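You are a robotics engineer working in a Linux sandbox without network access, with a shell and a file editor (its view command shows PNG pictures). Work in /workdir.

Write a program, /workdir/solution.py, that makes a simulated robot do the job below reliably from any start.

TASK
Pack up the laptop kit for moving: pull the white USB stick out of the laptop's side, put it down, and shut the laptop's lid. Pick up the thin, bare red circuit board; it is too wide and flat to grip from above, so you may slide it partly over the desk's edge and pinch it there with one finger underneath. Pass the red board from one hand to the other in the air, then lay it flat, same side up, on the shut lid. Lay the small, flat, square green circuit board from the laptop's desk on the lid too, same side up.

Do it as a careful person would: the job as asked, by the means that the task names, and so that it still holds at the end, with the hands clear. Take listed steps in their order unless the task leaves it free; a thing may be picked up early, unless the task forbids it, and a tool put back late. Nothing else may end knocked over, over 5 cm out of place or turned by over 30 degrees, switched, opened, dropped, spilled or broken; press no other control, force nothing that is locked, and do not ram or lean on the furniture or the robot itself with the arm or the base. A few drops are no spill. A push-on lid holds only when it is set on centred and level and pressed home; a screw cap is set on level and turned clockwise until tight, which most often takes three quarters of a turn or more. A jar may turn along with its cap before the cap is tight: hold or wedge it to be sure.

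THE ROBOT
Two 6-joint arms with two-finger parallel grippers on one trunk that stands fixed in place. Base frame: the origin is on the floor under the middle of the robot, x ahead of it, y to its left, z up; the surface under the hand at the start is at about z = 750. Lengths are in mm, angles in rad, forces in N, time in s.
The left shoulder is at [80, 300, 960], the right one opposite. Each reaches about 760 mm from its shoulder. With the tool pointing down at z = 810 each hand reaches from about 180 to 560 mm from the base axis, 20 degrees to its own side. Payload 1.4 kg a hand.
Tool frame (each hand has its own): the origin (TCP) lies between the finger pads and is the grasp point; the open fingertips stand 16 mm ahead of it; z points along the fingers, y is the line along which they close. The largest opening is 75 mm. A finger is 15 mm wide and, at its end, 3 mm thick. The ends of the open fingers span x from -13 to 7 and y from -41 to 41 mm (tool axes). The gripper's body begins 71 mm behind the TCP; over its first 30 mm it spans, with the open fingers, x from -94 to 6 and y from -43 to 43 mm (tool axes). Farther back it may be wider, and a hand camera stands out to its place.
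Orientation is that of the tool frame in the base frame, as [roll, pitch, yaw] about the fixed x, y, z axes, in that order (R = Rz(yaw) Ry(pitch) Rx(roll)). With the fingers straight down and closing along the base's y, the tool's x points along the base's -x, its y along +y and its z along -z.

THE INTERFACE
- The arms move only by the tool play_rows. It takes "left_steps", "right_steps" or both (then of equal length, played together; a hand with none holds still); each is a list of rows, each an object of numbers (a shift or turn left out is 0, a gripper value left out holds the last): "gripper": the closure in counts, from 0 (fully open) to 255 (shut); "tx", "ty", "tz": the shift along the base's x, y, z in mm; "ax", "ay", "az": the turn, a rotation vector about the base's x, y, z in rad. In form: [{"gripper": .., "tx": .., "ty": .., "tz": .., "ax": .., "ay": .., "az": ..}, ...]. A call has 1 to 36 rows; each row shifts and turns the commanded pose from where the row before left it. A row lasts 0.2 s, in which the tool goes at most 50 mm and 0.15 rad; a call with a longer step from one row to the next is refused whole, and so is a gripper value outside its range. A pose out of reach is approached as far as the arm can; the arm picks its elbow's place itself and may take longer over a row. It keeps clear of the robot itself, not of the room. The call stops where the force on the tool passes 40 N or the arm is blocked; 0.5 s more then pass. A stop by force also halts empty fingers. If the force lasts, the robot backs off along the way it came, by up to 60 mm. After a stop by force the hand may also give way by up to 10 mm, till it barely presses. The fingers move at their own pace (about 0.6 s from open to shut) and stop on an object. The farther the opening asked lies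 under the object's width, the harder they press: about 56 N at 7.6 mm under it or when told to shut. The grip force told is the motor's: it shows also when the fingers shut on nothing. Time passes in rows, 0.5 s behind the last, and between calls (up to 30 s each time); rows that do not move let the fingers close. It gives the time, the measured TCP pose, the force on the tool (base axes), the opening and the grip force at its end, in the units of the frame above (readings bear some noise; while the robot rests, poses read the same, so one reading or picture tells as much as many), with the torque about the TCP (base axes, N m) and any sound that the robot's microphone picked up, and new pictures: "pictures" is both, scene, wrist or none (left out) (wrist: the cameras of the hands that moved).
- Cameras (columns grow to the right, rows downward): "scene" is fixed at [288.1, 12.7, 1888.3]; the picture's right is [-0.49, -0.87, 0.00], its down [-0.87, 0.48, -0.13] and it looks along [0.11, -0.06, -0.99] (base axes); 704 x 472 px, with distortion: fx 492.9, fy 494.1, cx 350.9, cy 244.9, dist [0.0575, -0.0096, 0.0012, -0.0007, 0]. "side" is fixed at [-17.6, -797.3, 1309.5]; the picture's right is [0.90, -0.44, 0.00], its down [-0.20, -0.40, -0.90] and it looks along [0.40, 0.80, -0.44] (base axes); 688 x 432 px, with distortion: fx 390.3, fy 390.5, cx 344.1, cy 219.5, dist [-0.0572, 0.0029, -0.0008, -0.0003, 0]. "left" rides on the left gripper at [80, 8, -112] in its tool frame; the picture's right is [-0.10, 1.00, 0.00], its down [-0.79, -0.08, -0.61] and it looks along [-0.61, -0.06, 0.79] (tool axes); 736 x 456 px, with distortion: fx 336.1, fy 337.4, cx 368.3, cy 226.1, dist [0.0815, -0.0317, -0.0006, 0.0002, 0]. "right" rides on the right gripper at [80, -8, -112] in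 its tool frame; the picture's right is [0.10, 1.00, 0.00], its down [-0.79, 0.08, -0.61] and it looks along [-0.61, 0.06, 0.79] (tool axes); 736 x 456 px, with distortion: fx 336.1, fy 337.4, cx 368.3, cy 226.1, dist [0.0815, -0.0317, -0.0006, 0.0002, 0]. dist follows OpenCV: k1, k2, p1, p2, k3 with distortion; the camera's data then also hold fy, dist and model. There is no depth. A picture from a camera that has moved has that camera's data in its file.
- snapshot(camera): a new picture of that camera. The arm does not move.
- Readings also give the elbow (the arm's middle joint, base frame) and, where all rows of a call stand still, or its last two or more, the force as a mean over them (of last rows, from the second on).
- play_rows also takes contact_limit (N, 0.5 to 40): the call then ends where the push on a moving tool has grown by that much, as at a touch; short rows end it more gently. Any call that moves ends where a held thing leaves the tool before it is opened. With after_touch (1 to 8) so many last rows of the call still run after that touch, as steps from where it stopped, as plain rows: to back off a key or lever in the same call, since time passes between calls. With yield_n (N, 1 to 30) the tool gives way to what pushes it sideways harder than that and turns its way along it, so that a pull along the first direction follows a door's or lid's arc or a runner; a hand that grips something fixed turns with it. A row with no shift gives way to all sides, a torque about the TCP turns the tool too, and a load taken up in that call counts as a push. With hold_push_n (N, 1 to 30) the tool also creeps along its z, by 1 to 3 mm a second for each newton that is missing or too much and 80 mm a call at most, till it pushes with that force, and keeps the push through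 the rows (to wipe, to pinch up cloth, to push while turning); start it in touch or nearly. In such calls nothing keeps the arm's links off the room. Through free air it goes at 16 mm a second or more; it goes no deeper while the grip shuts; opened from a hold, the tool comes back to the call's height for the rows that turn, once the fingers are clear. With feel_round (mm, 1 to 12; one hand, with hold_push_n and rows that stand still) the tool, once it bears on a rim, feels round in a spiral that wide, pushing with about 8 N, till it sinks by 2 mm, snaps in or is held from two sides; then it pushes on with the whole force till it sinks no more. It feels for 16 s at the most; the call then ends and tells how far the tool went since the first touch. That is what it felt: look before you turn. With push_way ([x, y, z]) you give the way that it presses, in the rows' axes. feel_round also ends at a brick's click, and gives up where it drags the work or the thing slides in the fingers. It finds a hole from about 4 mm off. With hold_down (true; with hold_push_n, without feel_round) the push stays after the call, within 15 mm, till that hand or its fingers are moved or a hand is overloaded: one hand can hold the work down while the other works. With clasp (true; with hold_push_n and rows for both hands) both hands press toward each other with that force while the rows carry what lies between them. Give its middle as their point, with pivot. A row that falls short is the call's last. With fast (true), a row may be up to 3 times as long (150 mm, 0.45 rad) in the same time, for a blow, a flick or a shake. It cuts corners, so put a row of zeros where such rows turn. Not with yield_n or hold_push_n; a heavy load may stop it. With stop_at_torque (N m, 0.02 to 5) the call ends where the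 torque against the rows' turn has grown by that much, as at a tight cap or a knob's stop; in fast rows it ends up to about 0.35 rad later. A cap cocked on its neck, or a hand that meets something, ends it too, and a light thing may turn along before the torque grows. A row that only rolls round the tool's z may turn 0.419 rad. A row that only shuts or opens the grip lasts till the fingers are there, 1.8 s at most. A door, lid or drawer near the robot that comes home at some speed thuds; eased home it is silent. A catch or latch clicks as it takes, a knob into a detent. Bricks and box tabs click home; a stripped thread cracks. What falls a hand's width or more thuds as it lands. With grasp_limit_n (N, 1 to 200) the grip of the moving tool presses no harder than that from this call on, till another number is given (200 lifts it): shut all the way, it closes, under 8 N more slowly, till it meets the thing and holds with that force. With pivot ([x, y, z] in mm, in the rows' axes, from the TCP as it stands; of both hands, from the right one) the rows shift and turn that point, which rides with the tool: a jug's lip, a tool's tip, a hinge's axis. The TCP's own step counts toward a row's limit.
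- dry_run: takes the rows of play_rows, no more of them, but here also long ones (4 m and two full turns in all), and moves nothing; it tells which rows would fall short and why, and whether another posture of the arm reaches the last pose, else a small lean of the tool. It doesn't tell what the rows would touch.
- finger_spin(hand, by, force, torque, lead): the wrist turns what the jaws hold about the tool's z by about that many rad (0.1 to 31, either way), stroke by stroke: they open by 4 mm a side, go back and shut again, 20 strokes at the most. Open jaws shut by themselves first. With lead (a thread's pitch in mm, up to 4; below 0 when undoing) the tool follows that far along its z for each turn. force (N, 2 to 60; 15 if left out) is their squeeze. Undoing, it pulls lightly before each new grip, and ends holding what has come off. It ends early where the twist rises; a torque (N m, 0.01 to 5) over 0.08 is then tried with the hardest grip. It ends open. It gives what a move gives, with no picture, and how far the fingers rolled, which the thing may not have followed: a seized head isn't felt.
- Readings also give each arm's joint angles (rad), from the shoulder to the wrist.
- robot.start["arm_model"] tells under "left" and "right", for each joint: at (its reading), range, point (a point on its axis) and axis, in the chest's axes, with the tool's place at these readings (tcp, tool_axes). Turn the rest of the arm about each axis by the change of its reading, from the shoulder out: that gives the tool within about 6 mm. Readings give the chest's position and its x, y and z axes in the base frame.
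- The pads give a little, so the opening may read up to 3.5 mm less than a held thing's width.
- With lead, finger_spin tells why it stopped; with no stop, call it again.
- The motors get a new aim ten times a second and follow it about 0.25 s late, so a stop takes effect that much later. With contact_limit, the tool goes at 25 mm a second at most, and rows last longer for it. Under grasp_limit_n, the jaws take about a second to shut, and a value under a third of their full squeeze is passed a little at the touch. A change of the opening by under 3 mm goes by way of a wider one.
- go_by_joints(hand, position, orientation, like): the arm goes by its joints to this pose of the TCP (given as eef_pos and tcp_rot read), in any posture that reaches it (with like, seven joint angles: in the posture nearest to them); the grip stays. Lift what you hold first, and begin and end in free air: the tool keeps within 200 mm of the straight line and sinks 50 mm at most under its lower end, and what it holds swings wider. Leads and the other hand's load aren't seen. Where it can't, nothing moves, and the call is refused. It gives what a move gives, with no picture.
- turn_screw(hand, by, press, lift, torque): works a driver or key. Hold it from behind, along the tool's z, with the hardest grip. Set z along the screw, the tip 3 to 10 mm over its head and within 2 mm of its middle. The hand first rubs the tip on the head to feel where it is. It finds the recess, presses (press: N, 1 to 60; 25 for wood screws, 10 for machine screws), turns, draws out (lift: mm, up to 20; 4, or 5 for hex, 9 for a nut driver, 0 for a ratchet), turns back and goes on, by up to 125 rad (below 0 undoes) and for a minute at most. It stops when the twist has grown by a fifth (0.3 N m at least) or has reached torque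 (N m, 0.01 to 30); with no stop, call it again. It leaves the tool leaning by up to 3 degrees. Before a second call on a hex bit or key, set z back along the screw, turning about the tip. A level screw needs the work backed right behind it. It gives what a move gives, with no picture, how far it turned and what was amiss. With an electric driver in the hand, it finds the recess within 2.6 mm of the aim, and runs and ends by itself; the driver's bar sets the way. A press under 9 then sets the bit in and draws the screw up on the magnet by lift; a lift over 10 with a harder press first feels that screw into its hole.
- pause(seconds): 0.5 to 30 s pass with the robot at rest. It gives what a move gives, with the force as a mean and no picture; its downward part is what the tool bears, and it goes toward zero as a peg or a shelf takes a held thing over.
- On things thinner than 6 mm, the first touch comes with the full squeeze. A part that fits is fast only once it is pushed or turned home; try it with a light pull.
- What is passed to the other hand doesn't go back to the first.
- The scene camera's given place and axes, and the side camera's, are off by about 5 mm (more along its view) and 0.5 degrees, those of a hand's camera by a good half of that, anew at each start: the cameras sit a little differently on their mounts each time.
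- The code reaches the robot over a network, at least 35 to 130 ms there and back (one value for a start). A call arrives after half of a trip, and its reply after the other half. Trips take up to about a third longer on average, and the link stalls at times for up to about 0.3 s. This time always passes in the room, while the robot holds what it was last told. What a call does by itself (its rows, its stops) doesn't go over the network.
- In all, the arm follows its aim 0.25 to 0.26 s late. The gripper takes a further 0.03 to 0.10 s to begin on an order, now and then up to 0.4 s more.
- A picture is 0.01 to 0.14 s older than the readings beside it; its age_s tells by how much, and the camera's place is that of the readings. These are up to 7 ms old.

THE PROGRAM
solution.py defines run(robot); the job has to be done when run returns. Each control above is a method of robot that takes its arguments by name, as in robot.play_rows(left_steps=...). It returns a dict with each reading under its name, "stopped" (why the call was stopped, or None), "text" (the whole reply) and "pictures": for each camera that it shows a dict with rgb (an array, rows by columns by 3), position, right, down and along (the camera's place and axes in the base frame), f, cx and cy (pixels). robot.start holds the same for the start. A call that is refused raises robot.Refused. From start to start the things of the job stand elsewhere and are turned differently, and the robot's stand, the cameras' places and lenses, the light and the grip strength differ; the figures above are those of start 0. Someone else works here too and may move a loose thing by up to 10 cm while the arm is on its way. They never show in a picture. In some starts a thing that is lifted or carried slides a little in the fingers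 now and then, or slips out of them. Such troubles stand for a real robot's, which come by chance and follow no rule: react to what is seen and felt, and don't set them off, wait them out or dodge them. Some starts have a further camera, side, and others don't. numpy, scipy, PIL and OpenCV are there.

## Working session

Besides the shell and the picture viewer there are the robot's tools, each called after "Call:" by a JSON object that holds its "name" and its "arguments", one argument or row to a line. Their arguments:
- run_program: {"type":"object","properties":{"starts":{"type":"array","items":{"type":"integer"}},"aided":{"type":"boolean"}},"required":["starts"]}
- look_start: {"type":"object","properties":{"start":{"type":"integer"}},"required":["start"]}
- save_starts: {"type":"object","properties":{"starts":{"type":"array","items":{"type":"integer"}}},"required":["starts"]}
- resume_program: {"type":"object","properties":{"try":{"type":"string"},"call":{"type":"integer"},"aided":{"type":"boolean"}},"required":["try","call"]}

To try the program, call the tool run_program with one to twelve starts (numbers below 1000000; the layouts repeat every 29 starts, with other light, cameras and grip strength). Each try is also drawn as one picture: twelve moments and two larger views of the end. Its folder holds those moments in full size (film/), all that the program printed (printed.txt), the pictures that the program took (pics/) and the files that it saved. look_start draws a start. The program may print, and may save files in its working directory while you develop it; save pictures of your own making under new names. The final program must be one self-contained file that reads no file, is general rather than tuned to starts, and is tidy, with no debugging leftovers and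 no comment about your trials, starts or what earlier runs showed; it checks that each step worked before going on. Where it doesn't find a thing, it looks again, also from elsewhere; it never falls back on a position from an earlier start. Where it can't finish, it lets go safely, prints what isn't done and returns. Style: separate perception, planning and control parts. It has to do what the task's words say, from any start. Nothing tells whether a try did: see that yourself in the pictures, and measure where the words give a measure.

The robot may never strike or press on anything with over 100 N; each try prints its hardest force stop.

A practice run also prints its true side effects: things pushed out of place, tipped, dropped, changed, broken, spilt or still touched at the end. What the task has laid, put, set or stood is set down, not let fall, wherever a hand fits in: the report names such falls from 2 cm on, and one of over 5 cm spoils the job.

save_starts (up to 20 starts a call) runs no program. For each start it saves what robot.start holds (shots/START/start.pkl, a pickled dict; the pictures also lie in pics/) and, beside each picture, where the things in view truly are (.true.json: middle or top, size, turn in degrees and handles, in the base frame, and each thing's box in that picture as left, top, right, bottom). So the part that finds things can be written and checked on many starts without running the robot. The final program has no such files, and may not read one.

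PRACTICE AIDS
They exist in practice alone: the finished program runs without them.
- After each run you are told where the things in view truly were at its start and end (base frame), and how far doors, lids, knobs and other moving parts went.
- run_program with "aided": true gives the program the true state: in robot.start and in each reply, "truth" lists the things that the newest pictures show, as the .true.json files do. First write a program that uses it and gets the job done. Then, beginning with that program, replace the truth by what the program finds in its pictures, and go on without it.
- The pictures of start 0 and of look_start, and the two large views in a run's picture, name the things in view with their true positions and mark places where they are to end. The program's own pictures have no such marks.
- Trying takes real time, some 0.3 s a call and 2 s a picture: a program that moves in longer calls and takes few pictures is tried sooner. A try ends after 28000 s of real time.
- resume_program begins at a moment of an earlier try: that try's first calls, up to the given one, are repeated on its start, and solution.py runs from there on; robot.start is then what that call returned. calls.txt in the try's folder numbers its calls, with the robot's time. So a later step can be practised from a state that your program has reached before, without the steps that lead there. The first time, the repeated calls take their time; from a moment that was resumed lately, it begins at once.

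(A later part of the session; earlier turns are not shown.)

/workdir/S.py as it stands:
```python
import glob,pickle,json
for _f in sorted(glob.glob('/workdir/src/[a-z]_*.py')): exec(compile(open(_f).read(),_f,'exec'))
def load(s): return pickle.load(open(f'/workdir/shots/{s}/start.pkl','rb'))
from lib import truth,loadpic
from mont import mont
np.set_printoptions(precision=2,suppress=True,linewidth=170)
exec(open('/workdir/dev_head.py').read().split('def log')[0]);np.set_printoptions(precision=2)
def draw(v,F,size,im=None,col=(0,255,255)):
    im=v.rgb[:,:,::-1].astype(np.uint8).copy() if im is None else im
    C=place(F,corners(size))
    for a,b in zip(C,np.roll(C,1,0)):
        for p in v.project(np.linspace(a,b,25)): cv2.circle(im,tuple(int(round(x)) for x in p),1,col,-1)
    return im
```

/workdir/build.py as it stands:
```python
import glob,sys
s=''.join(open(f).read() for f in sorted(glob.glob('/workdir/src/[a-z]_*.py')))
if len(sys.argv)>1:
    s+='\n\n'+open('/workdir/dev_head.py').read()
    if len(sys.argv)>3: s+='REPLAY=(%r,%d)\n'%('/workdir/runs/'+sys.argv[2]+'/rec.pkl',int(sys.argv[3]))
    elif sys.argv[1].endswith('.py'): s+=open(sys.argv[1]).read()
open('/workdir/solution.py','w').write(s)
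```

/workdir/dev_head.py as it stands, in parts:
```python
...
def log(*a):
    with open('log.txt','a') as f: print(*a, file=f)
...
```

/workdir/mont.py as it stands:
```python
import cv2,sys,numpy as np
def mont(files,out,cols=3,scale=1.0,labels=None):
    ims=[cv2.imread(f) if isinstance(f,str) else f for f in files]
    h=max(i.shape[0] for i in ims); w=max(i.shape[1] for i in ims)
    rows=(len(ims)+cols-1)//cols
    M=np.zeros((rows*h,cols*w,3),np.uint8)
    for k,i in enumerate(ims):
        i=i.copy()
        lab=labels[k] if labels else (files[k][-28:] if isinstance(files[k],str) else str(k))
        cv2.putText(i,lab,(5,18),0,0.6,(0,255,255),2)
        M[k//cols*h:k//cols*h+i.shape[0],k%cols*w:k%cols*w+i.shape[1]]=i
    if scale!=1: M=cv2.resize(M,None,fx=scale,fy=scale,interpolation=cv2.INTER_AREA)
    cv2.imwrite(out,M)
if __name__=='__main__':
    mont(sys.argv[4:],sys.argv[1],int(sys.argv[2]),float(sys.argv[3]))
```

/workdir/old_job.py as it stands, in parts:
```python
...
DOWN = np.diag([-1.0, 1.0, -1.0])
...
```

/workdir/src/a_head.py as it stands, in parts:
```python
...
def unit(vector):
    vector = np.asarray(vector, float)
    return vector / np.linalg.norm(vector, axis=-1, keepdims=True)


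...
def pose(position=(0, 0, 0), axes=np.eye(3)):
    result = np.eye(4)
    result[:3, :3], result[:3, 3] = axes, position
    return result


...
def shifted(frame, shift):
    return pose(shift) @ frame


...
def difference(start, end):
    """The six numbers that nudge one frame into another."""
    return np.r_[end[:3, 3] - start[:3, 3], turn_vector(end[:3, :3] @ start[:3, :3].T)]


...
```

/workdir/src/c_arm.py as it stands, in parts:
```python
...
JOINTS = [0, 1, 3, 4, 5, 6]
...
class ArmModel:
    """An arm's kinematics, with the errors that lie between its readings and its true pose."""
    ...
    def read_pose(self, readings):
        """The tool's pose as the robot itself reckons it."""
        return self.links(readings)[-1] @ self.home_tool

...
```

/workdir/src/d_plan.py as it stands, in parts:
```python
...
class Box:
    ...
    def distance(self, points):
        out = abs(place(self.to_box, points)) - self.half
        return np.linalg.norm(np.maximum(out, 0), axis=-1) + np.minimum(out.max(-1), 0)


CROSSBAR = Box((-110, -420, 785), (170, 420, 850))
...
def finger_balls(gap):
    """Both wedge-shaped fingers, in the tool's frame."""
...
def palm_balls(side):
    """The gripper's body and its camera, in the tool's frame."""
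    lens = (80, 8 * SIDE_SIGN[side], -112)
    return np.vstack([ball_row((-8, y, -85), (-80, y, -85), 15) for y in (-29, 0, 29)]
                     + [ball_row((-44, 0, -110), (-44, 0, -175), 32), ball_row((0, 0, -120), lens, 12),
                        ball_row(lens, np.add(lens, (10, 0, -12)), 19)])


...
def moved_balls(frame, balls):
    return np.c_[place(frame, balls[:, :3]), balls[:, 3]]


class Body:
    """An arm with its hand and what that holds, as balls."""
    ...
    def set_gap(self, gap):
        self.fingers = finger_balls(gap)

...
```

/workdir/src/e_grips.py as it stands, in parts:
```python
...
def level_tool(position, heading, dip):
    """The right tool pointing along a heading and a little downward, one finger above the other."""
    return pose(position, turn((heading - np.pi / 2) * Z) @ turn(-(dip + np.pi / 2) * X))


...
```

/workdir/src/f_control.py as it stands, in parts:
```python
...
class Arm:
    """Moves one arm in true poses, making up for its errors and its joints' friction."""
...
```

View /workdir/runs/020_start1009/film.png

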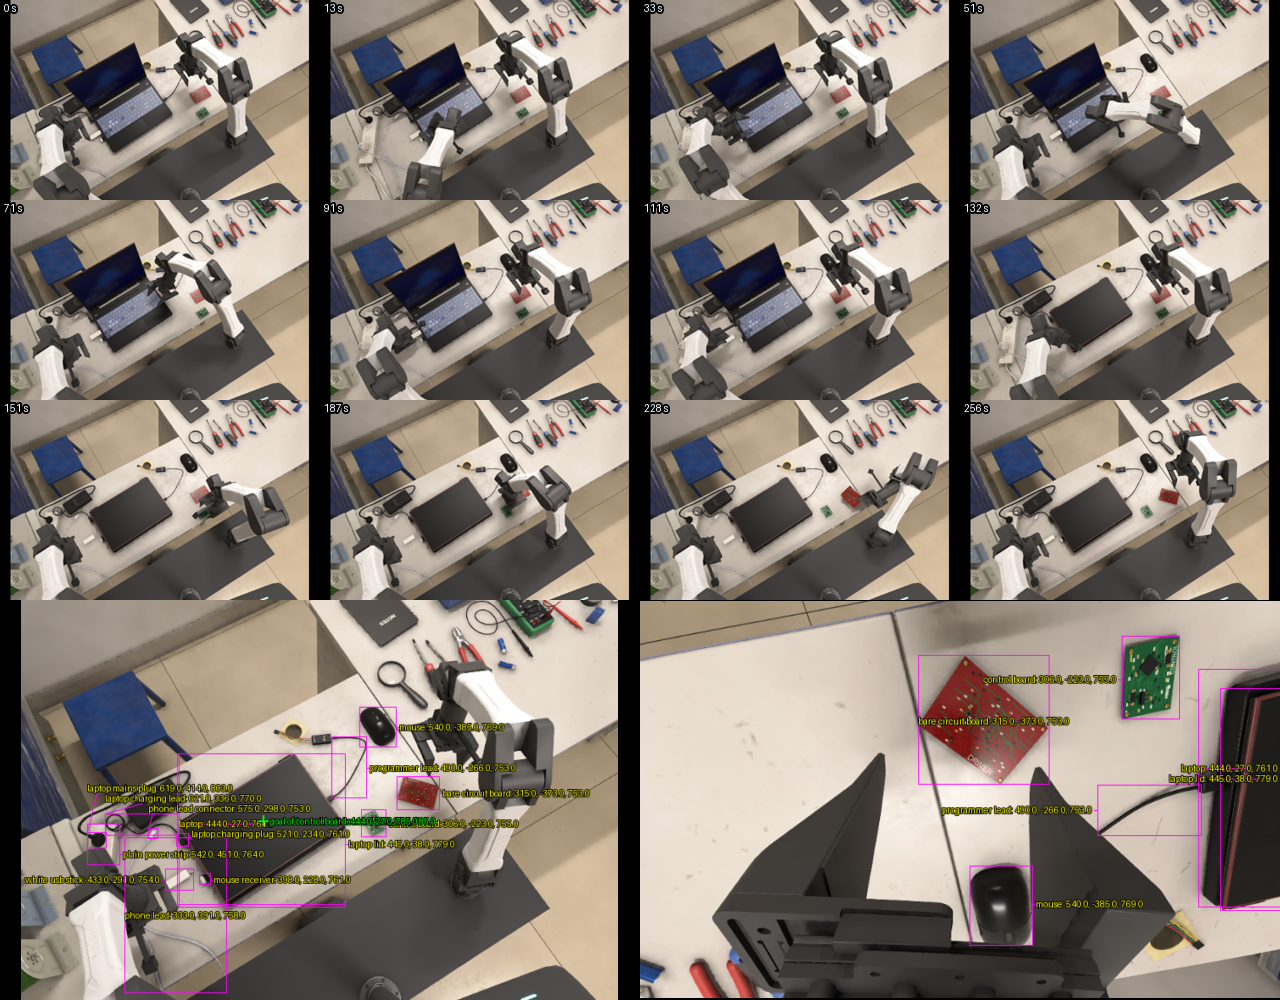

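```bash
cd /workdir && cat > t60.py <<'EOF'
import pickle,numpy as np
np.set_printoptions(precision=3,suppress=True,linewidth=200)
d=pickle.load(open('runs/020_start1009/rec.pkl','rb'))
print(np.array(d['start']['arm_model']['right']['range']).T)
for k in (111,112,113,114,115):
    n,kw,r=d['calls'][k]
    print(k+1,n,{a:(len(b) if isinstance(b,list) else b) for a,b in kw.items()})
    print(r if isinstance(r,str) else r['text'][:1500])
    if k==112:
        for row in kw['right_steps']: print(np.array([row[a] for a in ('tx','ty','tz','ax','ay','az')]))
EOF
python3 t60.py; cat R.py
```

```text
[[-2.583 -1.536  0.     0.035 -1.536  0.035 -2.059]
 [ 3.019  2.059  0.     3.054  1.536  3.107  2.059]]
112 play_rows {'right_steps': 10}
clock: 225.9
left_eef_pos: [332.4, 331.3, 903.5]
left_tcp_rot: [3.117, 0.03, 3.133]
left_force: [0.4, 0.0, -0.3]
left_wrist_torque: [-0.03, -0.02, 0.01]
left_finger_gap: 0.0
left_gripper_force: 28.0
left_joint angles: [-0.086, 0.188, 0.0, 1.923, 0.998, 1.592, -0.094]
left_elbow: [129.0, 307.2, 1218.6]
right_eef_pos: [224.6, -472.6, 782.7]
right_tcp_rot: [-2.098, -0.049, -0.257]
right_force: [-0.5, 0.7, -2.4]
right_wrist_torque: [-0.11, -0.07, 0.04]
right_finger_gap: 4.9
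right_gripper_force: 36.0
right_joint angles: [-1.304, 0.935, 0.0, 1.862, 1.316, 1.1, 1.815]
right_elbow: [120.8, -524.9, 1117.7]
right joints allow a turn about the tool's z of: [0.175, -4.014]
chest position: [-0.1, -0.0, 960.0]
chest axes: [[1.0, 0.0, 0.0], [0.0, 1.0, 0.0], [0.0, 0.0, 1.0]]
113 play_rows {'right_steps': 15}
clock: 228.2
left_eef_pos: [332.4, 331.3, 903.5]
left_tcp_rot: [3.117, 0.03, 3.133]
left_force: [0.0, -0.4, -0.4]
left_wrist_torque: [-0.01, 0.0, 0.03]
left_finger_gap: 0.0
left_gripper_force: 27.8
left_joint angles: [-0.086, 0.188, 0.0, 1.923, 0.998, 1.592, -0.094]
left_elbow: [129.0, 307.2, 1218.6]
right_eef_pos: [245.1, -399.9, 785.1]
right_tcp_rot: [-2.08, -0.122, 0.031]
right_force: [-0.2, -1.1, -1.7]
right_wrist_torque: [0.02, 0.09, 0.02]
right_finger_gap: 4.9
right_gripper_force: 36.7
right_joint angles: [-1.066, 0.901, 0.0, 1.998, 1.239, 1.103, 1.714]
right_elbow: [169.6, -497.7, 1123.9]
right hand out of reach, approached as far as the arm can: row 8 (row 8: the arm would meet the robot's body; short by 12.0 mm and 0.052 rad)
right joints allow a turn about the tool's z of: [0.0, -3.84]
chest position: [-0.1, -0.0, 960.0]
chest axes: [[1.0, 0.0, 0.0], [0.0, 1.0, 0.0], [0.0, 0.0, 1.0]]
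[-0.718  5.838 -0.733  0.003 -0.002  0.02 ]
[ 0.953  9.057 -0.606  0.001 -0.008  0.035]
[ 3.43  11.809 -0.138 -0.001 -0.014  0.05 ]
[ 3.446 11.797 -0.104 -0.001 -0.014  0.05 ]
[ 3.464 11.787 -0.071 -0.001 -0.014  0.05 ]
[ 4.724 12.499  0.346  0.    -0.018  0.049]
[ 4.373 12.342  0.269 -0.    -0.017  0.049]
[ 3.535 11.857  0.038 -0.001 -0.015  0.05 ]
[ 3.552 11.864  0.071 -0.001 -0.015  0.05 ]
[ 3.57  11.875  0.103 -0.001 -0.015  0.05 ]
[ 3.588 11.892  0.135 -0.001 -0.015  0.05 ]
[ 3.606 11.914  0.165 -0.001 -0.015  0.05 ]
[ 3.623 11.941  0.193 -0.001 -0.016  0.05 ]
[ 2.546  8.378  0.151 -0.001 -0.011  0.035]
[0.252 3.38  2.343 0.004 0.002 0.012]
114 play_rows {'left_steps': 1, 'grasp_limit_n': 35.0}
clock: 229.5
left_eef_pos: [332.7, 331.5, 903.2]
left_tcp_rot: [3.115, 0.03, 3.135]
left_force: [-0.5, -0.9, -1.1]
left_mean force: [0.09, -0.53, -0.38]
left_wrist_torque: [0.01, -0.03, -0.01]
left_finger_gap: 75.0
left_gripper_force: 0.1
left_joint angles: [-0.087, 0.188, 0.0, 1.923, 0.998, 1.593, -0.094]
left_elbow: [129.0, 307.2, 1218.6]
right_eef_pos: [245.1, -400.0, 785.1]
right_tcp_rot: [-2.08, -0.122, 0.031]
right_force: [0.0, -1.8, -2.3]
right_mean force: [0.26, -1.9, -2.08]
right_wrist_torque: [0.03, 0.07, -0.05]
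right_finger_gap: 4.9
right_gripper_force: 36.3
right_joint angles: [-1.066, 0.901, 0.0, 1.998, 1.239, 1.103, 1.714]
right_elbow: [169.6, -497.7, 1123.9]
left joints allow a turn about the tool's z of: [2.094, -2.269]
chest position: [-0.1, -0.0, 960.0]
chest axes: [[1.0, 0.0, 0.0], [0.0, 1.0, 0.0], [0.0, 0.0, 1.0]]
115 play_rows {'left_steps': 1, 'grasp_limit_n': 35.0}
clock: 230.3
left_eef_pos: [332.7, 331.5, 903.2]
left_tcp_rot: [3.115, 0.03, 3.135]
left_force: [-0.4, -1.4, -0.5]
left_mean force: [-0.43, -0.16, -0.03]
left_wrist_torque: [0.0, -0.04, -0.02]
left_finger_gap: 75.0
left_gripper_force: 0.1
left_joint angles: [-0.087, 0.188, 0.0, 1.923, 1.0, 1.593, -0.094]
left_elbow: [129.0, 307.2, 1218.6]
right_eef_pos: [245.1, -400.0, 785.1]
right_tcp_rot: [-2.08, -0.122, 0.031]
right_force: [0.5, -1.2, -2.8]
right_mean force: [0.16, -1.72, -2.07]
right_wrist_torque: [0.03, 0.09, 0.04]
right_finger_gap: 4.9
right_gripper_force: 36.1
right_joint angles: [-1.066, 0.901, 0.0, 1.998, 1.239, 1.103, 1.714]
right_elbow: [169.6, -497.7, 1123.9]
left joints allow a turn about the tool's z of: [2.094, -2.269]
chest position: [-0.1, -0.0, 960.0]
chest axes: [[1.0, 0.0, 0.0], [0.0, 1.0, 0.0], [0.0, 0.0, 1.0]]
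116 play_rows {'right_steps': 1}
clock: 231.1
left_eef_pos: [332.7, 331.5, 903.3]
left_tcp_rot: [3.115, 0.03, 3.135]
left_force: [-0.5, -0.4, -0.6]
left_wrist_torque: [-0.01, 0.02, 0.03]
left_finger_gap: 75.0
left_gripper_force: 0.0
left_joint angles: [-0.087, 0.188, 0.0, 1.923, 1.0, 1.593, -0.094]
left_elbow: [129.0, 307.2, 1218.6]
right_eef_pos: [245.1, -400.0, 785.1]
right_tcp_rot: [-2.08, -0.122, 0.031]
right_force: [0.3, -2.2, -2.4]
right_wrist_torque: [0.04, 0.04, -0.02]
right_finger_gap: 4.9
right_gripper_force: 36.2
right_joint angles: [-1.066, 0.901, 0.0, 1.998, 1.239, 1.103, 1.714]
right_elbow: [169.6, -497.7, 1123.9]
right joints allow a turn about the tool's z of: [0.0, -3.84]
chest position: [-0.1, -0.0, 960.0]
chest axes: [[1.0, 0.0, 0.0], [0.0, 1.0, 0.0], [0.0, 0.0, 1.0]]
"""Replays a recorded try offline; keeps the views that the program made."""
from S import *
import S,sys
class Stop(Exception): pass
def replay(name,upto=10**6,hook=None):
    rec=pickle.load(open(f'/workdir/runs/{name}/rec.pkl','rb'));views={}
    class Rb:
        start=rec['start'];Refused=KeyError;k=0
        def __getattr__(s,n):
            def call(**kw):
                if s.k>=min(upto,len(rec['calls'])): raise Stop
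                m,_,r=rec['calls'][s.k];s.k+=1
                if m!=n: print('diverged',s.k,m,n);raise Stop
                if isinstance(r,str): raise KeyError(r)
                return r
            return call
    rb=Rb();look=Arm.look;init=Job.__init__;J=[]
    def look2(self): v=look(self);views[rb.k]=v;v.reply=self.reply;return v
    def init2(self,r): init(self,r);J.append(self)
    Arm.look=look2;Job.__init__=init2
    try: S.run(rb)
    except Stop: pass
    finally: Arm.look=look;Job.__init__=init
    return J[0],views
def bgr(v): return v.rgb[:,:,::-1].astype(np.uint8).copy()
def gray(a): return cv2.cvtColor((np.clip(a,0,1)*255).astype(np.uint8),cv2.COLOR_GRAY2BGR)
def views_of(name):
    """The calibrated job, and the hand views of all later calls of a try."""
    rec=pickle.load(open(f'/workdir/runs/{name}/rec.pkl','rb'));calls=rec['calls']
    class Rb:
        start=rec['start'];Refused=KeyError;k=0
        def __getattr__(s,n):
            def call(**kw): s.k+=1;return calls[s.k-1][2]
            return call
    rb=Rb();job=Job(rb);job.lookout.calibrate();V={}
    for k in range(rb.k,len(calls)):
        n,kw,r=calls[k]
        if n=='play_rows' and kw.get('pictures')=='wrist':
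            a=job.left if 'left_steps' in kw else job.right;rb.k=k;v=a.look();v.reply=r;v.side=a.side;v.tool=a.tool();V[k+1]=v
    job.calls=calls
    return job,V
```

```bash
cd /workdir && cat > t61.py <<'EOF'
import pickle,glob,re
from S import *
np.set_printoptions(precision=1,suppress=True,linewidth=200)
allmin=[]
for f in sorted(glob.glob('runs/*/rec.pkl')):
    if int(f[5:8])<14: continue
    d=pickle.load(open(f,'rb'))
    B={s:Body(ArmModel(d['start'],s),s) for s in ('left','right')}
    least=(1e9,)
    for k,(n,kw,r) in enumerate(d['calls']):
        if isinstance(r,str): print(f,k+1,'REFUSED',r[:200]);continue
        m=[l for l in r['text'].split('\n') if 'reach' in l or 'short' in l]
        if 'right_joint angles' not in r: continue
        for s in B:
            b=B[s];b.set_gap(r[s+'_finger_gap']);q=np.array(r[s+'_joint angles'])[JOINTS]
            balls=b.balls(q)-np.r_[b.model.shift,0]
            dist=CROSSBAR.distance(balls[:,:3])-balls[:,3]
            if dist.min()<least[0]: least=(round(dist.min(),1),k+1,s,balls[dist.argmin()])
            if m and s in m[0]: print(f,k+1,m,dist.min().round(1),balls[dist.argmin()],b.model.read_pose(q)[:3,3],r[s+'_eef_pos'])
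    allmin.append((least,f))
for l,f in sorted(allmin,key=lambda a:a[0][0])[:14]: print(f,l)
print(list(d['calls'][5][2].keys()))
EOF
OMP_NUM_THREADS=1 python3 t61.py 2>&1 | cut -c1-330 | head -60
```

```text
runs/020_start1009/rec.pkl 113 ["right hand out of reach, approached as far as the arm can: row 8 (row 8: the arm would meet the robot's body; short by 12.0 mm and 0.052 rad)"] 6.9 [ 174.  -427.4  813.4    1.5] [ 245.2 -400.   785.1] [245.1, -399.9, 785.1]
runs/020_start1004/rec.pkl (np.float64(2.7), 117, 'left', array([ 174.2, -226.9,  842.2,    1.5]))
runs/014_start18/rec.pkl (np.float64(4.1), 123, 'left', array([ 175.6, -227.4,  835.2,    1.5]))
runs/015_start10/rec.pkl (np.float64(4.7), 119, 'left', array([ 176.2, -228.9,  839.4,    1.5]))
runs/018_start79/rec.pkl (np.float64(5.4), 132, 'left', array([ 176.9, -226.9,  833.5,    1.5]))
runs/020_start1002/rec.pkl (np.float64(5.8), 123, 'left', array([ 177.3, -229.1,  833.2,    1.5]))
runs/020_start1009/rec.pkl (np.float64(6.4), 132, 'right', array([ 174.6, -426.4,  800. ,    1.5]))
runs/020_start1007/rec.pkl (np.float64(8.3), 115, 'left', array([ 179.8, -224.5,  829.9,    1.5]))
runs/020_start1011/rec.pkl (np.float64(9.3), 101, 'left', array([ 180.8, -219.5,  834.5,    1.5]))
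runs/017_start16/rec.pkl (np.float64(10.0), 120, 'left', array([ 181.5, -228.9,  833.6,    1.5]))
runs/015_start7/rec.pkl (np.float64(12.3), 112, 'right', array([ 178.8, -430.7,  793.3,    1.5]))
runs/020_start1010/rec.pkl (np.float64(13.3), 146, 'left', array([ 184.8, -219.2,  830. ,    1.5]))
runs/015_start4/rec.pkl (np.float64(14.4), 123, 'left', array([ 186.9, -162.2,  878.7,   19. ]))
runs/018_start82/rec.pkl (np.float64(14.5), 111, 'left', array([ 182.9, -216.8,  859.5,    1.5]))
runs/019_start209/rec.pkl (np.float64(14.6), 117, 'left', array([ 186.1, -218.6,  820.7,    1.5]))
['stopped', 'text', 'clock', 'left_eef_pos', 'left_tcp_rot', 'left_force', 'left_wrist_torque', 'left_finger_gap', 'left_gripper_force', 'left_joint angles', 'left_elbow', 'right_eef_pos', 'right_tcp_rot', 'right_force', 'right_wrist_torque', 'right_finger_gap', 'right_gripper_force', 'right_joint angles', 'right_elbow', "left j
```

```bash
cd /workdir && grep -l dry_run x*.py t*.py old_job.py; grep -h -A3 "dry_run" x*.py | head -30; cat > x9.py <<'EOF'

def _run(robot):
    arm=Arm(robot,'right');here=arm.model.read_pose(arm.readings)
    def rows(poses):
        ps=[here]+poses
        return [dict(zip(("tx","ty","tz","ax","ay","az"),difference(a,b).tolist())) for a,b in zip(ps,ps[1:])]
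    res=[]
    def probe(tag,T,d,n=30):
        ps=[shifted(T,80*Z),T]+[shifted(T,k*np.array(d,float)) for k in range(1,n+1)]
        r=robot.dry_run(right_steps=rows(ps))
        res.append((tag,ps,r['text']));log(tag,r['text'][:400].replace('\n',' | '))
    for z in range(720,900,20):
        for y in (-200,-420,-470):
            probe(('down',y,z),pose((290,y,z),DOWN),(-6,0,0))
    for z in (745,765,785,805,825):
        for y in (-300,-350,-400,-425,-450,-475):
            probe(('pinch',y,z),level_tool((320,y,z),np.radians(90),np.radians(28)),(-5,0,0))
    pickle.dump(res,open('probe.pkl','wb'))
EOF
python3 build.py x9.py
```

```text
(no output)
```

Call:
{"name": "run_program", "arguments": {
  "starts": [1009],
  "aided": true
}}

```text
start 1009: the program ran to its end; ended at 4 s after 57 calls; force stops 0; side effects: none; picture: runs/021_start1009/film.png
truly, at the start (base frame, mm): white usb stick middle [436.0, 249.0, 761.0], turned 3.0 degrees; laptop lid middle [611.0, 48.0, 890.0], turned to 109.0 degrees (shut 0.0, open 109.0); bare circuit board middle [348.0, -338.0, 753.0], turned 90.0 degrees; laptop middle [444.0, 27.0, 761.0], turned 3.0 degrees; control board middle [255.0, -290.0, 755.0], turned 92.0 degrees; mouse receiver middle [398.0, 228.0, 761.0], turned 3.0 degrees; programmer lead middle [490.0, -266.0, 753.0]; phone lead middle [333.0, 391.0, 758.0]; laptop charging plug middle [521.0, 234.0, 761.0], turned 3.0 degrees; upload key middle [524.0, 201.0, 773.0], slid to -0.0 (shut 0.0, open 1.0); mouse middle [540.0, -385.0, 769.0], turned 0.0 degrees; phone lead plug middle [499.0, 475.0, 843.0], turned -28.0 degrees; phone charger middle [499.0, 475.0, 806.0], turned -28.0 degrees; phone lead connector middle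 [575.0, 298.0, 753.0], turned -59.0 degrees; plain power strip middle [542.0, 451.0, 764.0], turned -28.0 degrees; chip programmer middle [585.0, -226.0, 756.0], turned -24.0 degrees
truly, at the end (base frame, mm): white usb stick middle [436.0, 249.0, 761.0], turned 3.0 degrees; laptop lid middle [611.0, 48.0, 890.0], turned to 109.0 degrees (shut 0.0, open 109.0); bare circuit board middle [348.0, -338.0, 753.0], turned 90.0 degrees; laptop middle [444.0, 27.0, 761.0], turned 3.0 degrees; control board middle [255.0, -290.0, 755.0], turned 92.0 degrees; mouse receiver middle [398.0, 228.0, 761.0], turned 3.0 degrees; programmer lead middle [490.0, -266.0, 753.0]; phone lead middle [333.0, 391.0, 758.0]; laptop charging plug middle [521.0, 234.0, 761.0], turned 3.0 degrees; upload key middle [524.0, 201.0, 773.0], slid to -0.0 (shut 0.0, open 1.0); mouse middle [540.0, -385.0, 769.0], turned 0.0 degrees; phone lead plug middle [499.0, 475.0, 843.0], turned -28.0 degrees; phone charger middle [499.0, 475.0, 806.0], turned -28.0 degrees; phone lead connector middle [575.0, 298.0, 753.0], turned -59.0 degrees; plain power strip middle [542.0, 451.0, 764.0], turned -28.0 degrees; chip programmer middle [585.0, -226.0, 756.0], turned -24.0 degrees
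truly, parts that move: laptop lid turns from 0 (shut) to 109 (open) degrees: 109 at the start, 109 to 109 on the way, 109 at the end; upload key slides from 0 (shut) to 1 (open) mm: -0 at the start, -0 to -0 on the way, -0 at the end
```

```bash
cd /workdir && ls runs | tail -1; cut -c1-330 runs/$(ls runs | tail -1)/log.txt | head -8
```

```text
021_start1009
('down', -200, 720) right hand would fall short: row 7, 8, 9, 10, 11, 12, 13, 14, 15, 16, 17, 18, 19, 20, 21, 22, 23, 24, 25, 26, 27, 28, 29, 30, 31, 32 (row 7: the arm would meet the robot's body; short by 7.0 mm and 0.0 rad; no clear posture reaches the last pose from here)
('down', -420, 720) right hand would fall short: row 7, 8, 9, 10, 11, 12, 13, 14, 15, 16, 17, 18, 19, 20, 21, 22, 23, 24, 25, 26, 27, 28, 29, 30, 31, 32 (row 7: the arm would meet the robot's body; short by 7.0 mm and 0.0 rad; no clear posture reaches the last pose from here)
('down', -470, 720) right hand would fall short: row 24, 25, 26, 27, 28, 29, 30, 31, 32 (row 24: the arm would meet the robot's body; short by 4.0 mm and 0.0 rad; no clear posture reaches the last pose from here; it does with the tool turned by [0.0, 0.524, 0.0] rad about the base axes)
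('down', -200, 740) right hand would fall short: row 7, 8, 9, 10, 11, 12, 13, 14, 15, 16, 17, 18, 19, 20, 21, 22, 23, 24, 25, 26, 27, 28, 29, 30, 31, 32 (row 7: the arm would meet the robot's body; short by 3.0 mm and 0.0 rad; no clear posture reaches the last pose from here)
('down', -420, 740) right hand would fall short: row 7, 8, 9, 10, 11, 12, 13, 14, 15, 16, 17, 18, 19, 20, 21, 22, 23, 24, 25, 26, 27, 28, 29, 30, 31, 32 (row 7: the arm would meet the robot's body; short by 3.0 mm and 0.0 rad; no clear posture reaches the last pose from here)
('down', -470, 740) right hand would fall short: row 23, 24, 25, 26, 27, 28, 29, 30, 31, 32 (row 23: the arm would meet the robot's body; short by 7.0 mm and 0.0 rad; no clear posture reaches the last pose from here; it does with the tool turned by [0.524, 0.0, 0.0] rad about the base axes)
('down', -200, 760) right hand would fall short: row 19, 20, 21, 22, 23, 24, 25, 26, 27, 28, 29, 30, 31, 32 (row 19: the arm would meet the robot's body; short by 4.0 mm and 0.0 rad; no clear posture reaches the last pose from here)
('down', -420, 760) right hand would fall short: row 23, 24, 25, 26, 27, 28, 29, 30, 31, 32 (row 23: the arm would meet the robot's body; short by 8.0 mm and 0.0 rad; no clear posture reaches the last pose from here)
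```

```bash
cd /workdir && cat > t62.py <<'EOF'
import pickle,re
from S import *
np.set_printoptions(precision=0,suppress=True,linewidth=200)
res=pickle.load(open('runs/021_start1009/probe.pkl','rb'))
hand=np.vstack([palm_balls('right'),finger_balls(75)])
for tag,ps,t in res:
    m=re.search(r'\(row (\d+): (.*?); short by ([\d.]+) mm',t)
    if not m: print(tag,t[:80]);continue
    k=int(m.group(1))-1;T=shifted(ps[k],float(m.group(3))*X)
    b=moved_balls(T,hand);d=CROSSBAR.distance(b[:,:3])-b[:,3]
    print(tag,m.group(2)[-12:],'row',k+1,'x %.0f'%T[0,3],'clear %.1f'%d.min(),b[d.argmin()],hand[d.argmin()])
EOF
python3 t62.py
```

```text
('down', -200, 720) robot's body row 7 x 267 clear -12.0 [ 177. -208.  844.   19.] [  90.   -8. -124.   19.]
('down', -420, 720) robot's body row 7 x 267 clear -8.4 [ 177. -428.  844.   19.] [  90.   -8. -124.   19.]
('down', -470, 720) robot's body row 24 x 162 clear -0.5 [ 156. -410.  784.    2.] [  6.  60. -64.   2.]
('down', -200, 740) robot's body row 7 x 263 clear -5.8 [ 183. -208.  852.   19.] [  80.   -8. -112.   19.]
('down', -420, 740) robot's body row 7 x 263 clear -3.6 [ 183. -428.  852.   19.] [  80.   -8. -112.   19.]
('down', -470, 740) robot's body row 23 x 171 clear -6.0 [ 166. -410.  794.    2.] [  6.  60. -54.   2.]
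('down', -200, 760) robot's body row 19 x 192 clear 3.0 [ 112. -208.  872.   19.] [  80.   -8. -112.   19.]
('down', -420, 760) robot's body row 23 x 172 clear -5.0 [ 180. -420.  845.   15.] [ -8.   0. -85.  15.]
('down', -470, 760) robot's body row 23 x 172 clear -5.0 [ 166. -415.  800.    2.] [  6.  55. -40.   2.]
('down', -200, 780) robot's body row 22 x 175 clear -2.0 [ 170. -239.  792.    2.] [  6. -39. -12.   2.]
('down', -420, 780) robot's body row 23 x 172 clear -5.0 [ 166. -381.  792.    2.] [  6.  39. -12.   2.]
('down', -470, 780) robot's body row 23 x 172 clear -5.0 [ 166. -415.  820.    2.] [  6.  55. -40.   2.]
('down', -200, 800) robot's body row 23 x 171 clear -6.0 [ 166. -239.  798.    2.] [  6. -39.   2.   2.]
('down', -420, 800) robot's body row 23 x 172 clear -5.0 [ 166. -381.  798.    2.] [ 6. 39.  2.  2.]
('down', -470, 800) robot's body row 23 x 172 clear -5.0 [ 166. -415.  840.    2.] [  6.  55. -40.   2.]
('down', -200, 820) robot's body row 23 x 171 clear -6.0 [ 166. -239.  807.    2.] [  6. -39.  13.   2.]
('down', -420, 820) robot's body row 23 x 172 clear -5.0 [ 166. -381.  807.    2.] [ 6. 39. 13.  2.]
('down', -470, 820) robot's body row 23 x 172 clear -2.5 [ 166. -419.  846.    2.] [  6.  51. -26.   2.]
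('down', -200, 840) robot's body row 23 x 172 clear -5.0 [ 166. -239.  827.    2.] [  6. -39.  13.   2.]
('down', -420, 840) robot's body row 23 x 172 clear -5.0 [ 166. -381.  827.    2.] [ 6. 39. 13.  2.]
('down', -470, 840) robot's body row 23 x 172 clear 2.1 [ 166. -423.  852.    2.] [  6.  47. -12.   2.]
('down', -200, 860) robot's body row 23 x 172 clear -4.5 [ 166. -239.  847.    2.] [  6. -39.  13.   2.]
('down', -420, 860) robot's body row 23 x 172 clear -4.5 [ 166. -381.  847.    2.] [ 6. 39. 13.  2.]
('down', -470, 860) robot's body row 23 x 172 clear 9.1 [ 166. -427.  858.    2.] [ 6. 43.  2.  2.]
('down', -200, 880) robot's body row 31 x 122 clear 15.5 [ 116. -239.  867.    2.] [  6. -39.  13.   2.]
('down', -420, 880) every row is in reach
('down', -470, 880) every row is in reach
('pinch', -300, 745) he shoulder) row 1 x 356 clear 91.0 [ 276. -389.  839.   15.] [-80.  29. -85.  15.]
('pinch', -350, 745) he shoulder) row 1 x 365 clear 101.1 [ 285. -425.  865.   15.] [-80.   0. -85.  15.]
('pinch', -400, 745) he shoulder) row 1 x 380 clear 125.7 [ 292. -429.  885.    2.] [-88. -39. -54.   2.]
('pinch', -425, 745) he shoulder) row 1 x 391 clear 140.2 [ 303. -454.  885.    2.] [-88. -39. -54.   2.]
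('pinch', -450, 745) he shoulder) row 1 x 401 clear 157.2 [ 313. -479.  885.    2.] [-88. -39. -54.   2.]
('pinch', -475, 745) he shoulder) row 1 x 412 clear 177.5 [ 324. -504.  885.    2.] [-88. -39. -54.   2.]
('pinch', -300, 765) he shoulder) row 1 x 352 clear 87.4 [ 272. -389.  859.   15.] [-80.  29. -85.  15.]
('pinch', -350, 765) he shoulder) row 1 x 361 clear 97.9 [ 281. -439.  859.   15.] [-80.  29. -85.  15.]
('pinch', -400, 765) he shoulder) row 1 x 377 clear 126.1 [ 289. -466.  836.    2.] [-88.  39. -54.   2.]
('pinch', -425, 765) he shoulder) row 1 x 388 clear 143.7 [ 300. -454.  905.    2.] [-88. -39. -54.   2.]
('pinch', -450, 765) he shoulder) row 1 x 398 clear 160.1 [ 310. -479.  905.    2.] [-88. -39. -54.   2.]
('pinch', -475, 765) he shoulder) row 1 x 410 clear 180.8 [ 322. -504.  905.    2.] [-88. -39. -54.   2.]
('pinch', -300, 785) he shoulder) row 1 x 349 clear 87.5 [ 259. -385.  842.    2.] [-90.  60. -64.   2.]
('pinch', -350, 785) he shoulder) row 1 x 359 clear 98.2 [ 269. -425.  861.    2.] [-90.  39. -64.   2.]
('pinch', -400, 785) he shoulder) row 1 x 375 clear 124.4 [ 287. -466.  856.    2.] [-88.  39. -54.   2.]
('pinch', -425, 785) he shoulder) row 1 x 386 clear 145.0 [ 298. -491.  856.    2.] [-88.  39. -54.   2.]
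('pinch', -450, 785) he shoulder) row 1 x 397 clear 167.1 [ 309. -479.  925.    2.] [-88. -39. -54.   2.]
('pinch', -475, 785) he shoulder) row 1 x 408 clear 186.1 [ 320. -504.  925.    2.] [-88. -39. -54.   2.]
('pinch', -300, 805) he shoulder) row 1 x 348 clear 87.3 [ 258. -385.  862.    2.] [-90.  60. -64.   2.]
('pinch', -350, 805) he shoulder) row 1 x 358 clear 98.3 [ 268. -435.  862.    2.] [-90.  60. -64.   2.]
('pinch', -400, 805) he shoulder) row 1 x 374 clear 125.9 [ 286. -466.  876.    2.] [-88.  39. -54.   2.]
('pinch', -425, 805) he shoulder) row 1 x 386 clear 147.1 [ 298. -491.  876.    2.] [-88.  39. -54.   2.]
('pinch', -450, 805) he shoulder) row 1 x 396 clear 168.6 [ 308. -516.  876.    2.] [-88.  39. -54.   2.]
('pinch', -475, 805) he shoulder) row 1 x 408 clear 192.9 [ 320. -541.  876.    2.] [-88.  39. -54.   2.]
('pinch', -300, 825) he shoulder) row 1 x 349 clear 93.1 [ 259. -385.  882.    2.] [-90.  60. -64.   2.]
('pinch', -350, 825) he shoulder) row 1 x 359 clear 103.3 [ 271. -426.  877.    2.] [-88.  60. -54.   2.]
('pinch', -400, 825) he shoulder) row 1 x 375 clear 131.0 [ 287. -476.  877.    2.] [-88.  60. -54.   2.]
('pinch', -425, 825) he shoulder) row 1 x 386 clear 151.9 [ 298. -491.  896.    2.] [-88.  39. -54.   2.]
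('pinch', -450, 825) he shoulder) row 1 x 397 clear 173.6 [ 309. -516.  896.    2.] [-88.  39. -54.   2.]
('pinch', -475, 825) he shoulder) row 1 x 408 clear 196.6 [ 320. -541.  896.    2.] [-88.  39. -54.   2.]
```

```bash
cd /workdir && cat > x9.py <<'EOF'

def _run(robot):
    arm=Arm(robot,'right');here=arm.model.read_pose(arm.readings)
    def rows(poses):
        ps=[here]+poses
        return [dict(zip(("tx","ty","tz","ax","ay","az"),difference(a,b).tolist())) for a,b in zip(ps,ps[1:])]
    res=[]
    def probe(tag,T,d,n=30,pre=None):
        ps=[pre if pre is not None else shifted(T,80*Z),T]+[shifted(T,k*np.array(d,float)) for k in range(1,n+1)]
        r=robot.dry_run(right_steps=rows(ps))
        res.append((tag,ps,r['text'],unit(d)));log(tag,r['text'][:400].replace('\n',' | '))
    for z in (760,800,840,855,865):
        for x in (100,150):
            probe(('end',x,z),pose((x,-580,z),DOWN),(0,6,0),pre=pose((300,-560,900),DOWN))
    for y in (-200,-300,-400,-440,-460,-480,-490):
        probe(('top',150,y),pose((150,y,900),DOWN),(0,0,-3),pre=pose((250,y,920),DOWN))
    for z in (745,765,785,805):
        for y in (-300,-350,-375,-400,-425,-450):
            probe(('pinch',y,z),level_tool((285,y,z),np.radians(90),np.radians(28)),(-4,0,0),pre=level_tool((285,-300,820),np.radians(90),np.radians(50)))
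    pickle.dump(res,open('probe.pkl','wb'))
EOF
python3 build.py x9.py; sed -i 's/021_start/022_start/; s/for tag,ps,t in res/for tag,ps,t,u in res/; s/float(m.group(3))\*X/-float(m.group(3))*u/; s/.x %.0f.%T\[0,3\]/T[:3,3]/' t62.py
```

```text
(no output)
```

Call:
{"name": "run_program", "arguments": {
  "starts": [1009],
  "aided": true
}}

```text
start 1009: the program ran to its end; ended at 3 s after 41 calls; force stops 0; side effects: none; picture: runs/022_start1009/film.png
truly, at the start (base frame, mm): white usb stick middle [436.0, 249.0, 761.0], turned 3.0 degrees; laptop lid middle [611.0, 48.0, 890.0], turned to 109.0 degrees (shut 0.0, open 109.0); bare circuit board middle [348.0, -338.0, 753.0], turned 90.0 degrees; laptop middle [444.0, 27.0, 761.0], turned 3.0 degrees; control board middle [255.0, -290.0, 755.0], turned 92.0 degrees; mouse receiver middle [398.0, 228.0, 761.0], turned 3.0 degrees; programmer lead middle [490.0, -266.0, 753.0]; phone lead middle [333.0, 391.0, 758.0]; laptop charging plug middle [521.0, 234.0, 761.0], turned 3.0 degrees; upload key middle [524.0, 201.0, 773.0], slid to -0.0 (shut 0.0, open 1.0); mouse middle [540.0, -385.0, 769.0], turned 0.0 degrees; phone lead plug middle [499.0, 475.0, 843.0], turned -28.0 degrees; phone charger middle [499.0, 475.0, 806.0], turned -28.0 degrees; phone lead connector middle [575.0, 298.0, 753.0], turned -59.0 degrees; plain power strip middle [542.0, 451.0, 764.0], turned -28.0 degrees; chip programmer middle [585.0, -226.0, 756.0], turned -24.0 degrees
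truly, at the end (base frame, mm): white usb stick middle [436.0, 249.0, 761.0], turned 3.0 degrees; laptop lid middle [611.0, 48.0, 890.0], turned to 109.0 degrees (shut 0.0, open 109.0); bare circuit board middle [348.0, -338.0, 753.0], turned 90.0 degrees; laptop middle [444.0, 27.0, 761.0], turned 3.0 degrees; control board middle [255.0, -290.0, 755.0], turned 92.0 degrees; mouse receiver middle [398.0, 228.0, 761.0], turned 3.0 degrees; programmer lead middle [490.0, -266.0, 753.0]; phone lead middle [333.0, 391.0, 758.0]; laptop charging plug middle [521.0, 234.0, 761.0], turned 3.0 degrees; upload key middle [524.0, 201.0, 773.0], slid to -0.0 (shut 0.0, open 1.0); mouse middle [540.0, -385.0, 769.0], turned 0.0 degrees; phone lead plug middle [499.0, 475.0, 843.0], turned -28.0 degrees; phone charger middle [499.0, 475.0, 806.0], turned -28.0 degrees; phone lead connector middle [575.0, 298.0, 753.0], turned -59.0 degrees; plain power strip middle [542.0, 451.0, 764.0], turned -28.0 degrees; chip programmer middle [585.0, -226.0, 756.0], turned -24.0 degrees
truly, parts that move: laptop lid turns from 0 (shut) to 109 (open) degrees: 109 at the start, 109 to 109 on the way, 109 at the end; upload key slides from 0 (shut) to 1 (open) mm: -0 at the start, -0 to -0 on the way, -0 at the end
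```

```bash
cd /workdir && python3 t62.py
```

```text
('end', 100, 760) robot's body row 17 [ 100. -497.  760.] clear 15.5 [  94. -437.  814.    2.] [  6.  60. -54.   2.]
('end', 150, 760) robot's body row 17 [ 150. -497.  760.] clear 15.5 [ 144. -437.  814.    2.] [  6.  60. -54.   2.]
('end', 100, 800) robot's body row 17 [ 100. -497.  800.] clear 16.0 [  94. -437.  854.    2.] [  6.  60. -54.   2.]
('end', 150, 800) robot's body row 17 [ 150. -497.  800.] clear 16.0 [ 144. -437.  854.    2.] [  6.  60. -54.   2.]
('end', 100, 840) robot's body row 19 [ 100. -482.  840.] clear 13.6 [  94. -435.  852.    2.] [  6.  47. -12.   2.]
('end', 150, 840) robot's body row 19 [ 150. -482.  840.] clear 13.6 [ 144. -435.  852.    2.] [  6.  47. -12.   2.]
('end', 100, 855) robot's body row 20 [ 100. -478.  855.] clear 13.8 [  94. -435.  853.    2.] [ 6. 43.  2.  2.]
('end', 150, 855) robot's body row 20 [ 150. -478.  855.] clear 13.8 [ 144. -435.  853.    2.] [ 6. 43.  2.  2.]
('end', 100, 865) robot's body row 20 [ 100. -476.  865.] clear 15.6 [  94. -437.  852.    2.] [ 6. 39. 13.  2.]
('end', 150, 865) robot's body row 20 [ 150. -476.  865.] clear 15.6 [ 144. -437.  852.    2.] [ 6. 39. 13.  2.]
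('top', 150, -200) robot's body row 11 [ 150. -200.  876.] clear 11.5 [ 144. -239.  863.    2.] [  6. -39.  13.   2.]
('top', 150, -300) robot's body row 2 [ 150. -300.  957.] clear 92.5 [ 144. -339.  944.    2.] [  6. -39.  13.   2.]
('top', 150, -400) robot's body row 12 [ 150. -400.  876.] clear 11.5 [ 144. -361.  863.    2.] [ 6. 39. 13.  2.]
('top', 150, -440) robot's body row 11 [ 150. -440.  876.] clear 11.5 [ 144. -401.  863.    2.] [ 6. 39. 13.  2.]
('top', 150, -460) robot's body row 11 [ 150. -460.  876.] clear 11.5 [ 144. -421.  863.    2.] [ 6. 39. 13.  2.]
('top', 150, -480) robot's body row 22 [ 150. -480.  844.] clear 12.8 [ 144. -433.  856.    2.] [  6.  47. -12.   2.]
('top', 150, -490) robot's body row 31 [ 150. -490.  819.] clear 16.0 [ 144. -435.  859.    2.] [  6.  55. -40.   2.]
('pinch', -300, 745) he shoulder) row 1 [ 333. -300.  820.] clear 69.6 [ 253. -377.  866.   15.] [-80.  29. -85.  15.]
('pinch', -350, 745) he shoulder) row 1 [ 333. -300.  820.] clear 69.6 [ 253. -377.  866.   15.] [-80.  29. -85.  15.]
('pinch', -375, 745) he shoulder) row 1 [ 333. -300.  820.] clear 69.6 [ 253. -377.  866.   15.] [-80.  29. -85.  15.]
('pinch', -400, 745) he shoulder) row 1 [ 333. -300.  820.] clear 69.6 [ 253. -377.  866.   15.] [-80.  29. -85.  15.]
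('pinch', -425, 745) he shoulder) row 1 [ 333. -300.  820.] clear 69.6 [ 253. -377.  866.   15.] [-80.  29. -85.  15.]
('pinch', -450, 745) he shoulder) row 1 [ 333. -300.  820.] clear 69.6 [ 253. -377.  866.   15.] [-80.  29. -85.  15.]
('pinch', -300, 765) he shoulder) row 1 [ 333. -300.  820.] clear 69.6 [ 253. -377.  866.   15.] [-80.  29. -85.  15.]
('pinch', -350, 765) he shoulder) row 1 [ 333. -300.  820.] clear 69.6 [ 253. -377.  866.   15.] [-80.  29. -85.  15.]
('pinch', -375, 765) he shoulder) row 1 [ 333. -300.  820.] clear 69.6 [ 253. -377.  866.   15.] [-80.  29. -85.  15.]
('pinch', -400, 765) he shoulder) row 1 [ 333. -300.  820.] clear 69.6 [ 253. -377.  866.   15.] [-80.  29. -85.  15.]
('pinch', -425, 765) he shoulder) row 1 [ 333. -300.  820.] clear 69.6 [ 253. -377.  866.   15.] [-80.  29. -85.  15.]
('pinch', -450, 765) he shoulder) row 1 [ 333. -300.  820.] clear 69.6 [ 253. -377.  866.   15.] [-80.  29. -85.  15.]
('pinch', -300, 785) he shoulder) row 1 [ 333. -300.  820.] clear 69.6 [ 253. -377.  866.   15.] [-80.  29. -85.  15.]
('pinch', -350, 785) he shoulder) row 1 [ 333. -300.  820.] clear 69.6 [ 253. -377.  866.   15.] [-80.  29. -85.  15.]
('pinch', -375, 785) he shoulder) row 1 [ 333. -300.  820.] clear 69.6 [ 253. -377.  866.   15.] [-80.  29. -85.  15.]
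('pinch', -400, 785) he shoulder) row 1 [ 333. -300.  820.] clear 69.6 [ 253. -377.  866.   15.] [-80.  29. -85.  15.]
('pinch', -425, 785) he shoulder) row 1 [ 333. -300.  820.] clear 69.6 [ 253. -377.  866.   15.] [-80.  29. -85.  15.]
('pinch', -450, 785) he shoulder) row 1 [ 333. -300.  820.] clear 69.6 [ 253. -377.  866.   15.] [-80.  29. -85.  15.]
('pinch', -300, 805) he shoulder) row 1 [ 333. -300.  820.] clear 69.6 [ 253. -377.  866.   15.] [-80.  29. -85.  15.]
('pinch', -350, 805) he shoulder) row 1 [ 333. -300.  820.] clear 69.6 [ 253. -377.  866.   15.] [-80.  29. -85.  15.]
('pinch', -375, 805) he shoulder) row 1 [ 333. -300.  820.] clear 69.6 [ 253. -377.  866.   15.] [-80.  29. -85.  15.]
('pinch', -400, 805) he shoulder) row 1 [ 333. -300.  820.] clear 69.6 [ 253. -377.  866.   15.] [-80.  29. -85.  15.]
('pinch', -425, 805) he shoulder) row 1 [ 333. -300.  820.] clear 69.6 [ 253. -377.  866.   15.] [-80.  29. -85.  15.]
('pinch', -450, 805) he shoulder) row 1 [ 333. -300.  820.] clear 69.6 [ 253. -377.  866.   15.] [-80.  29. -85.  15.]
```

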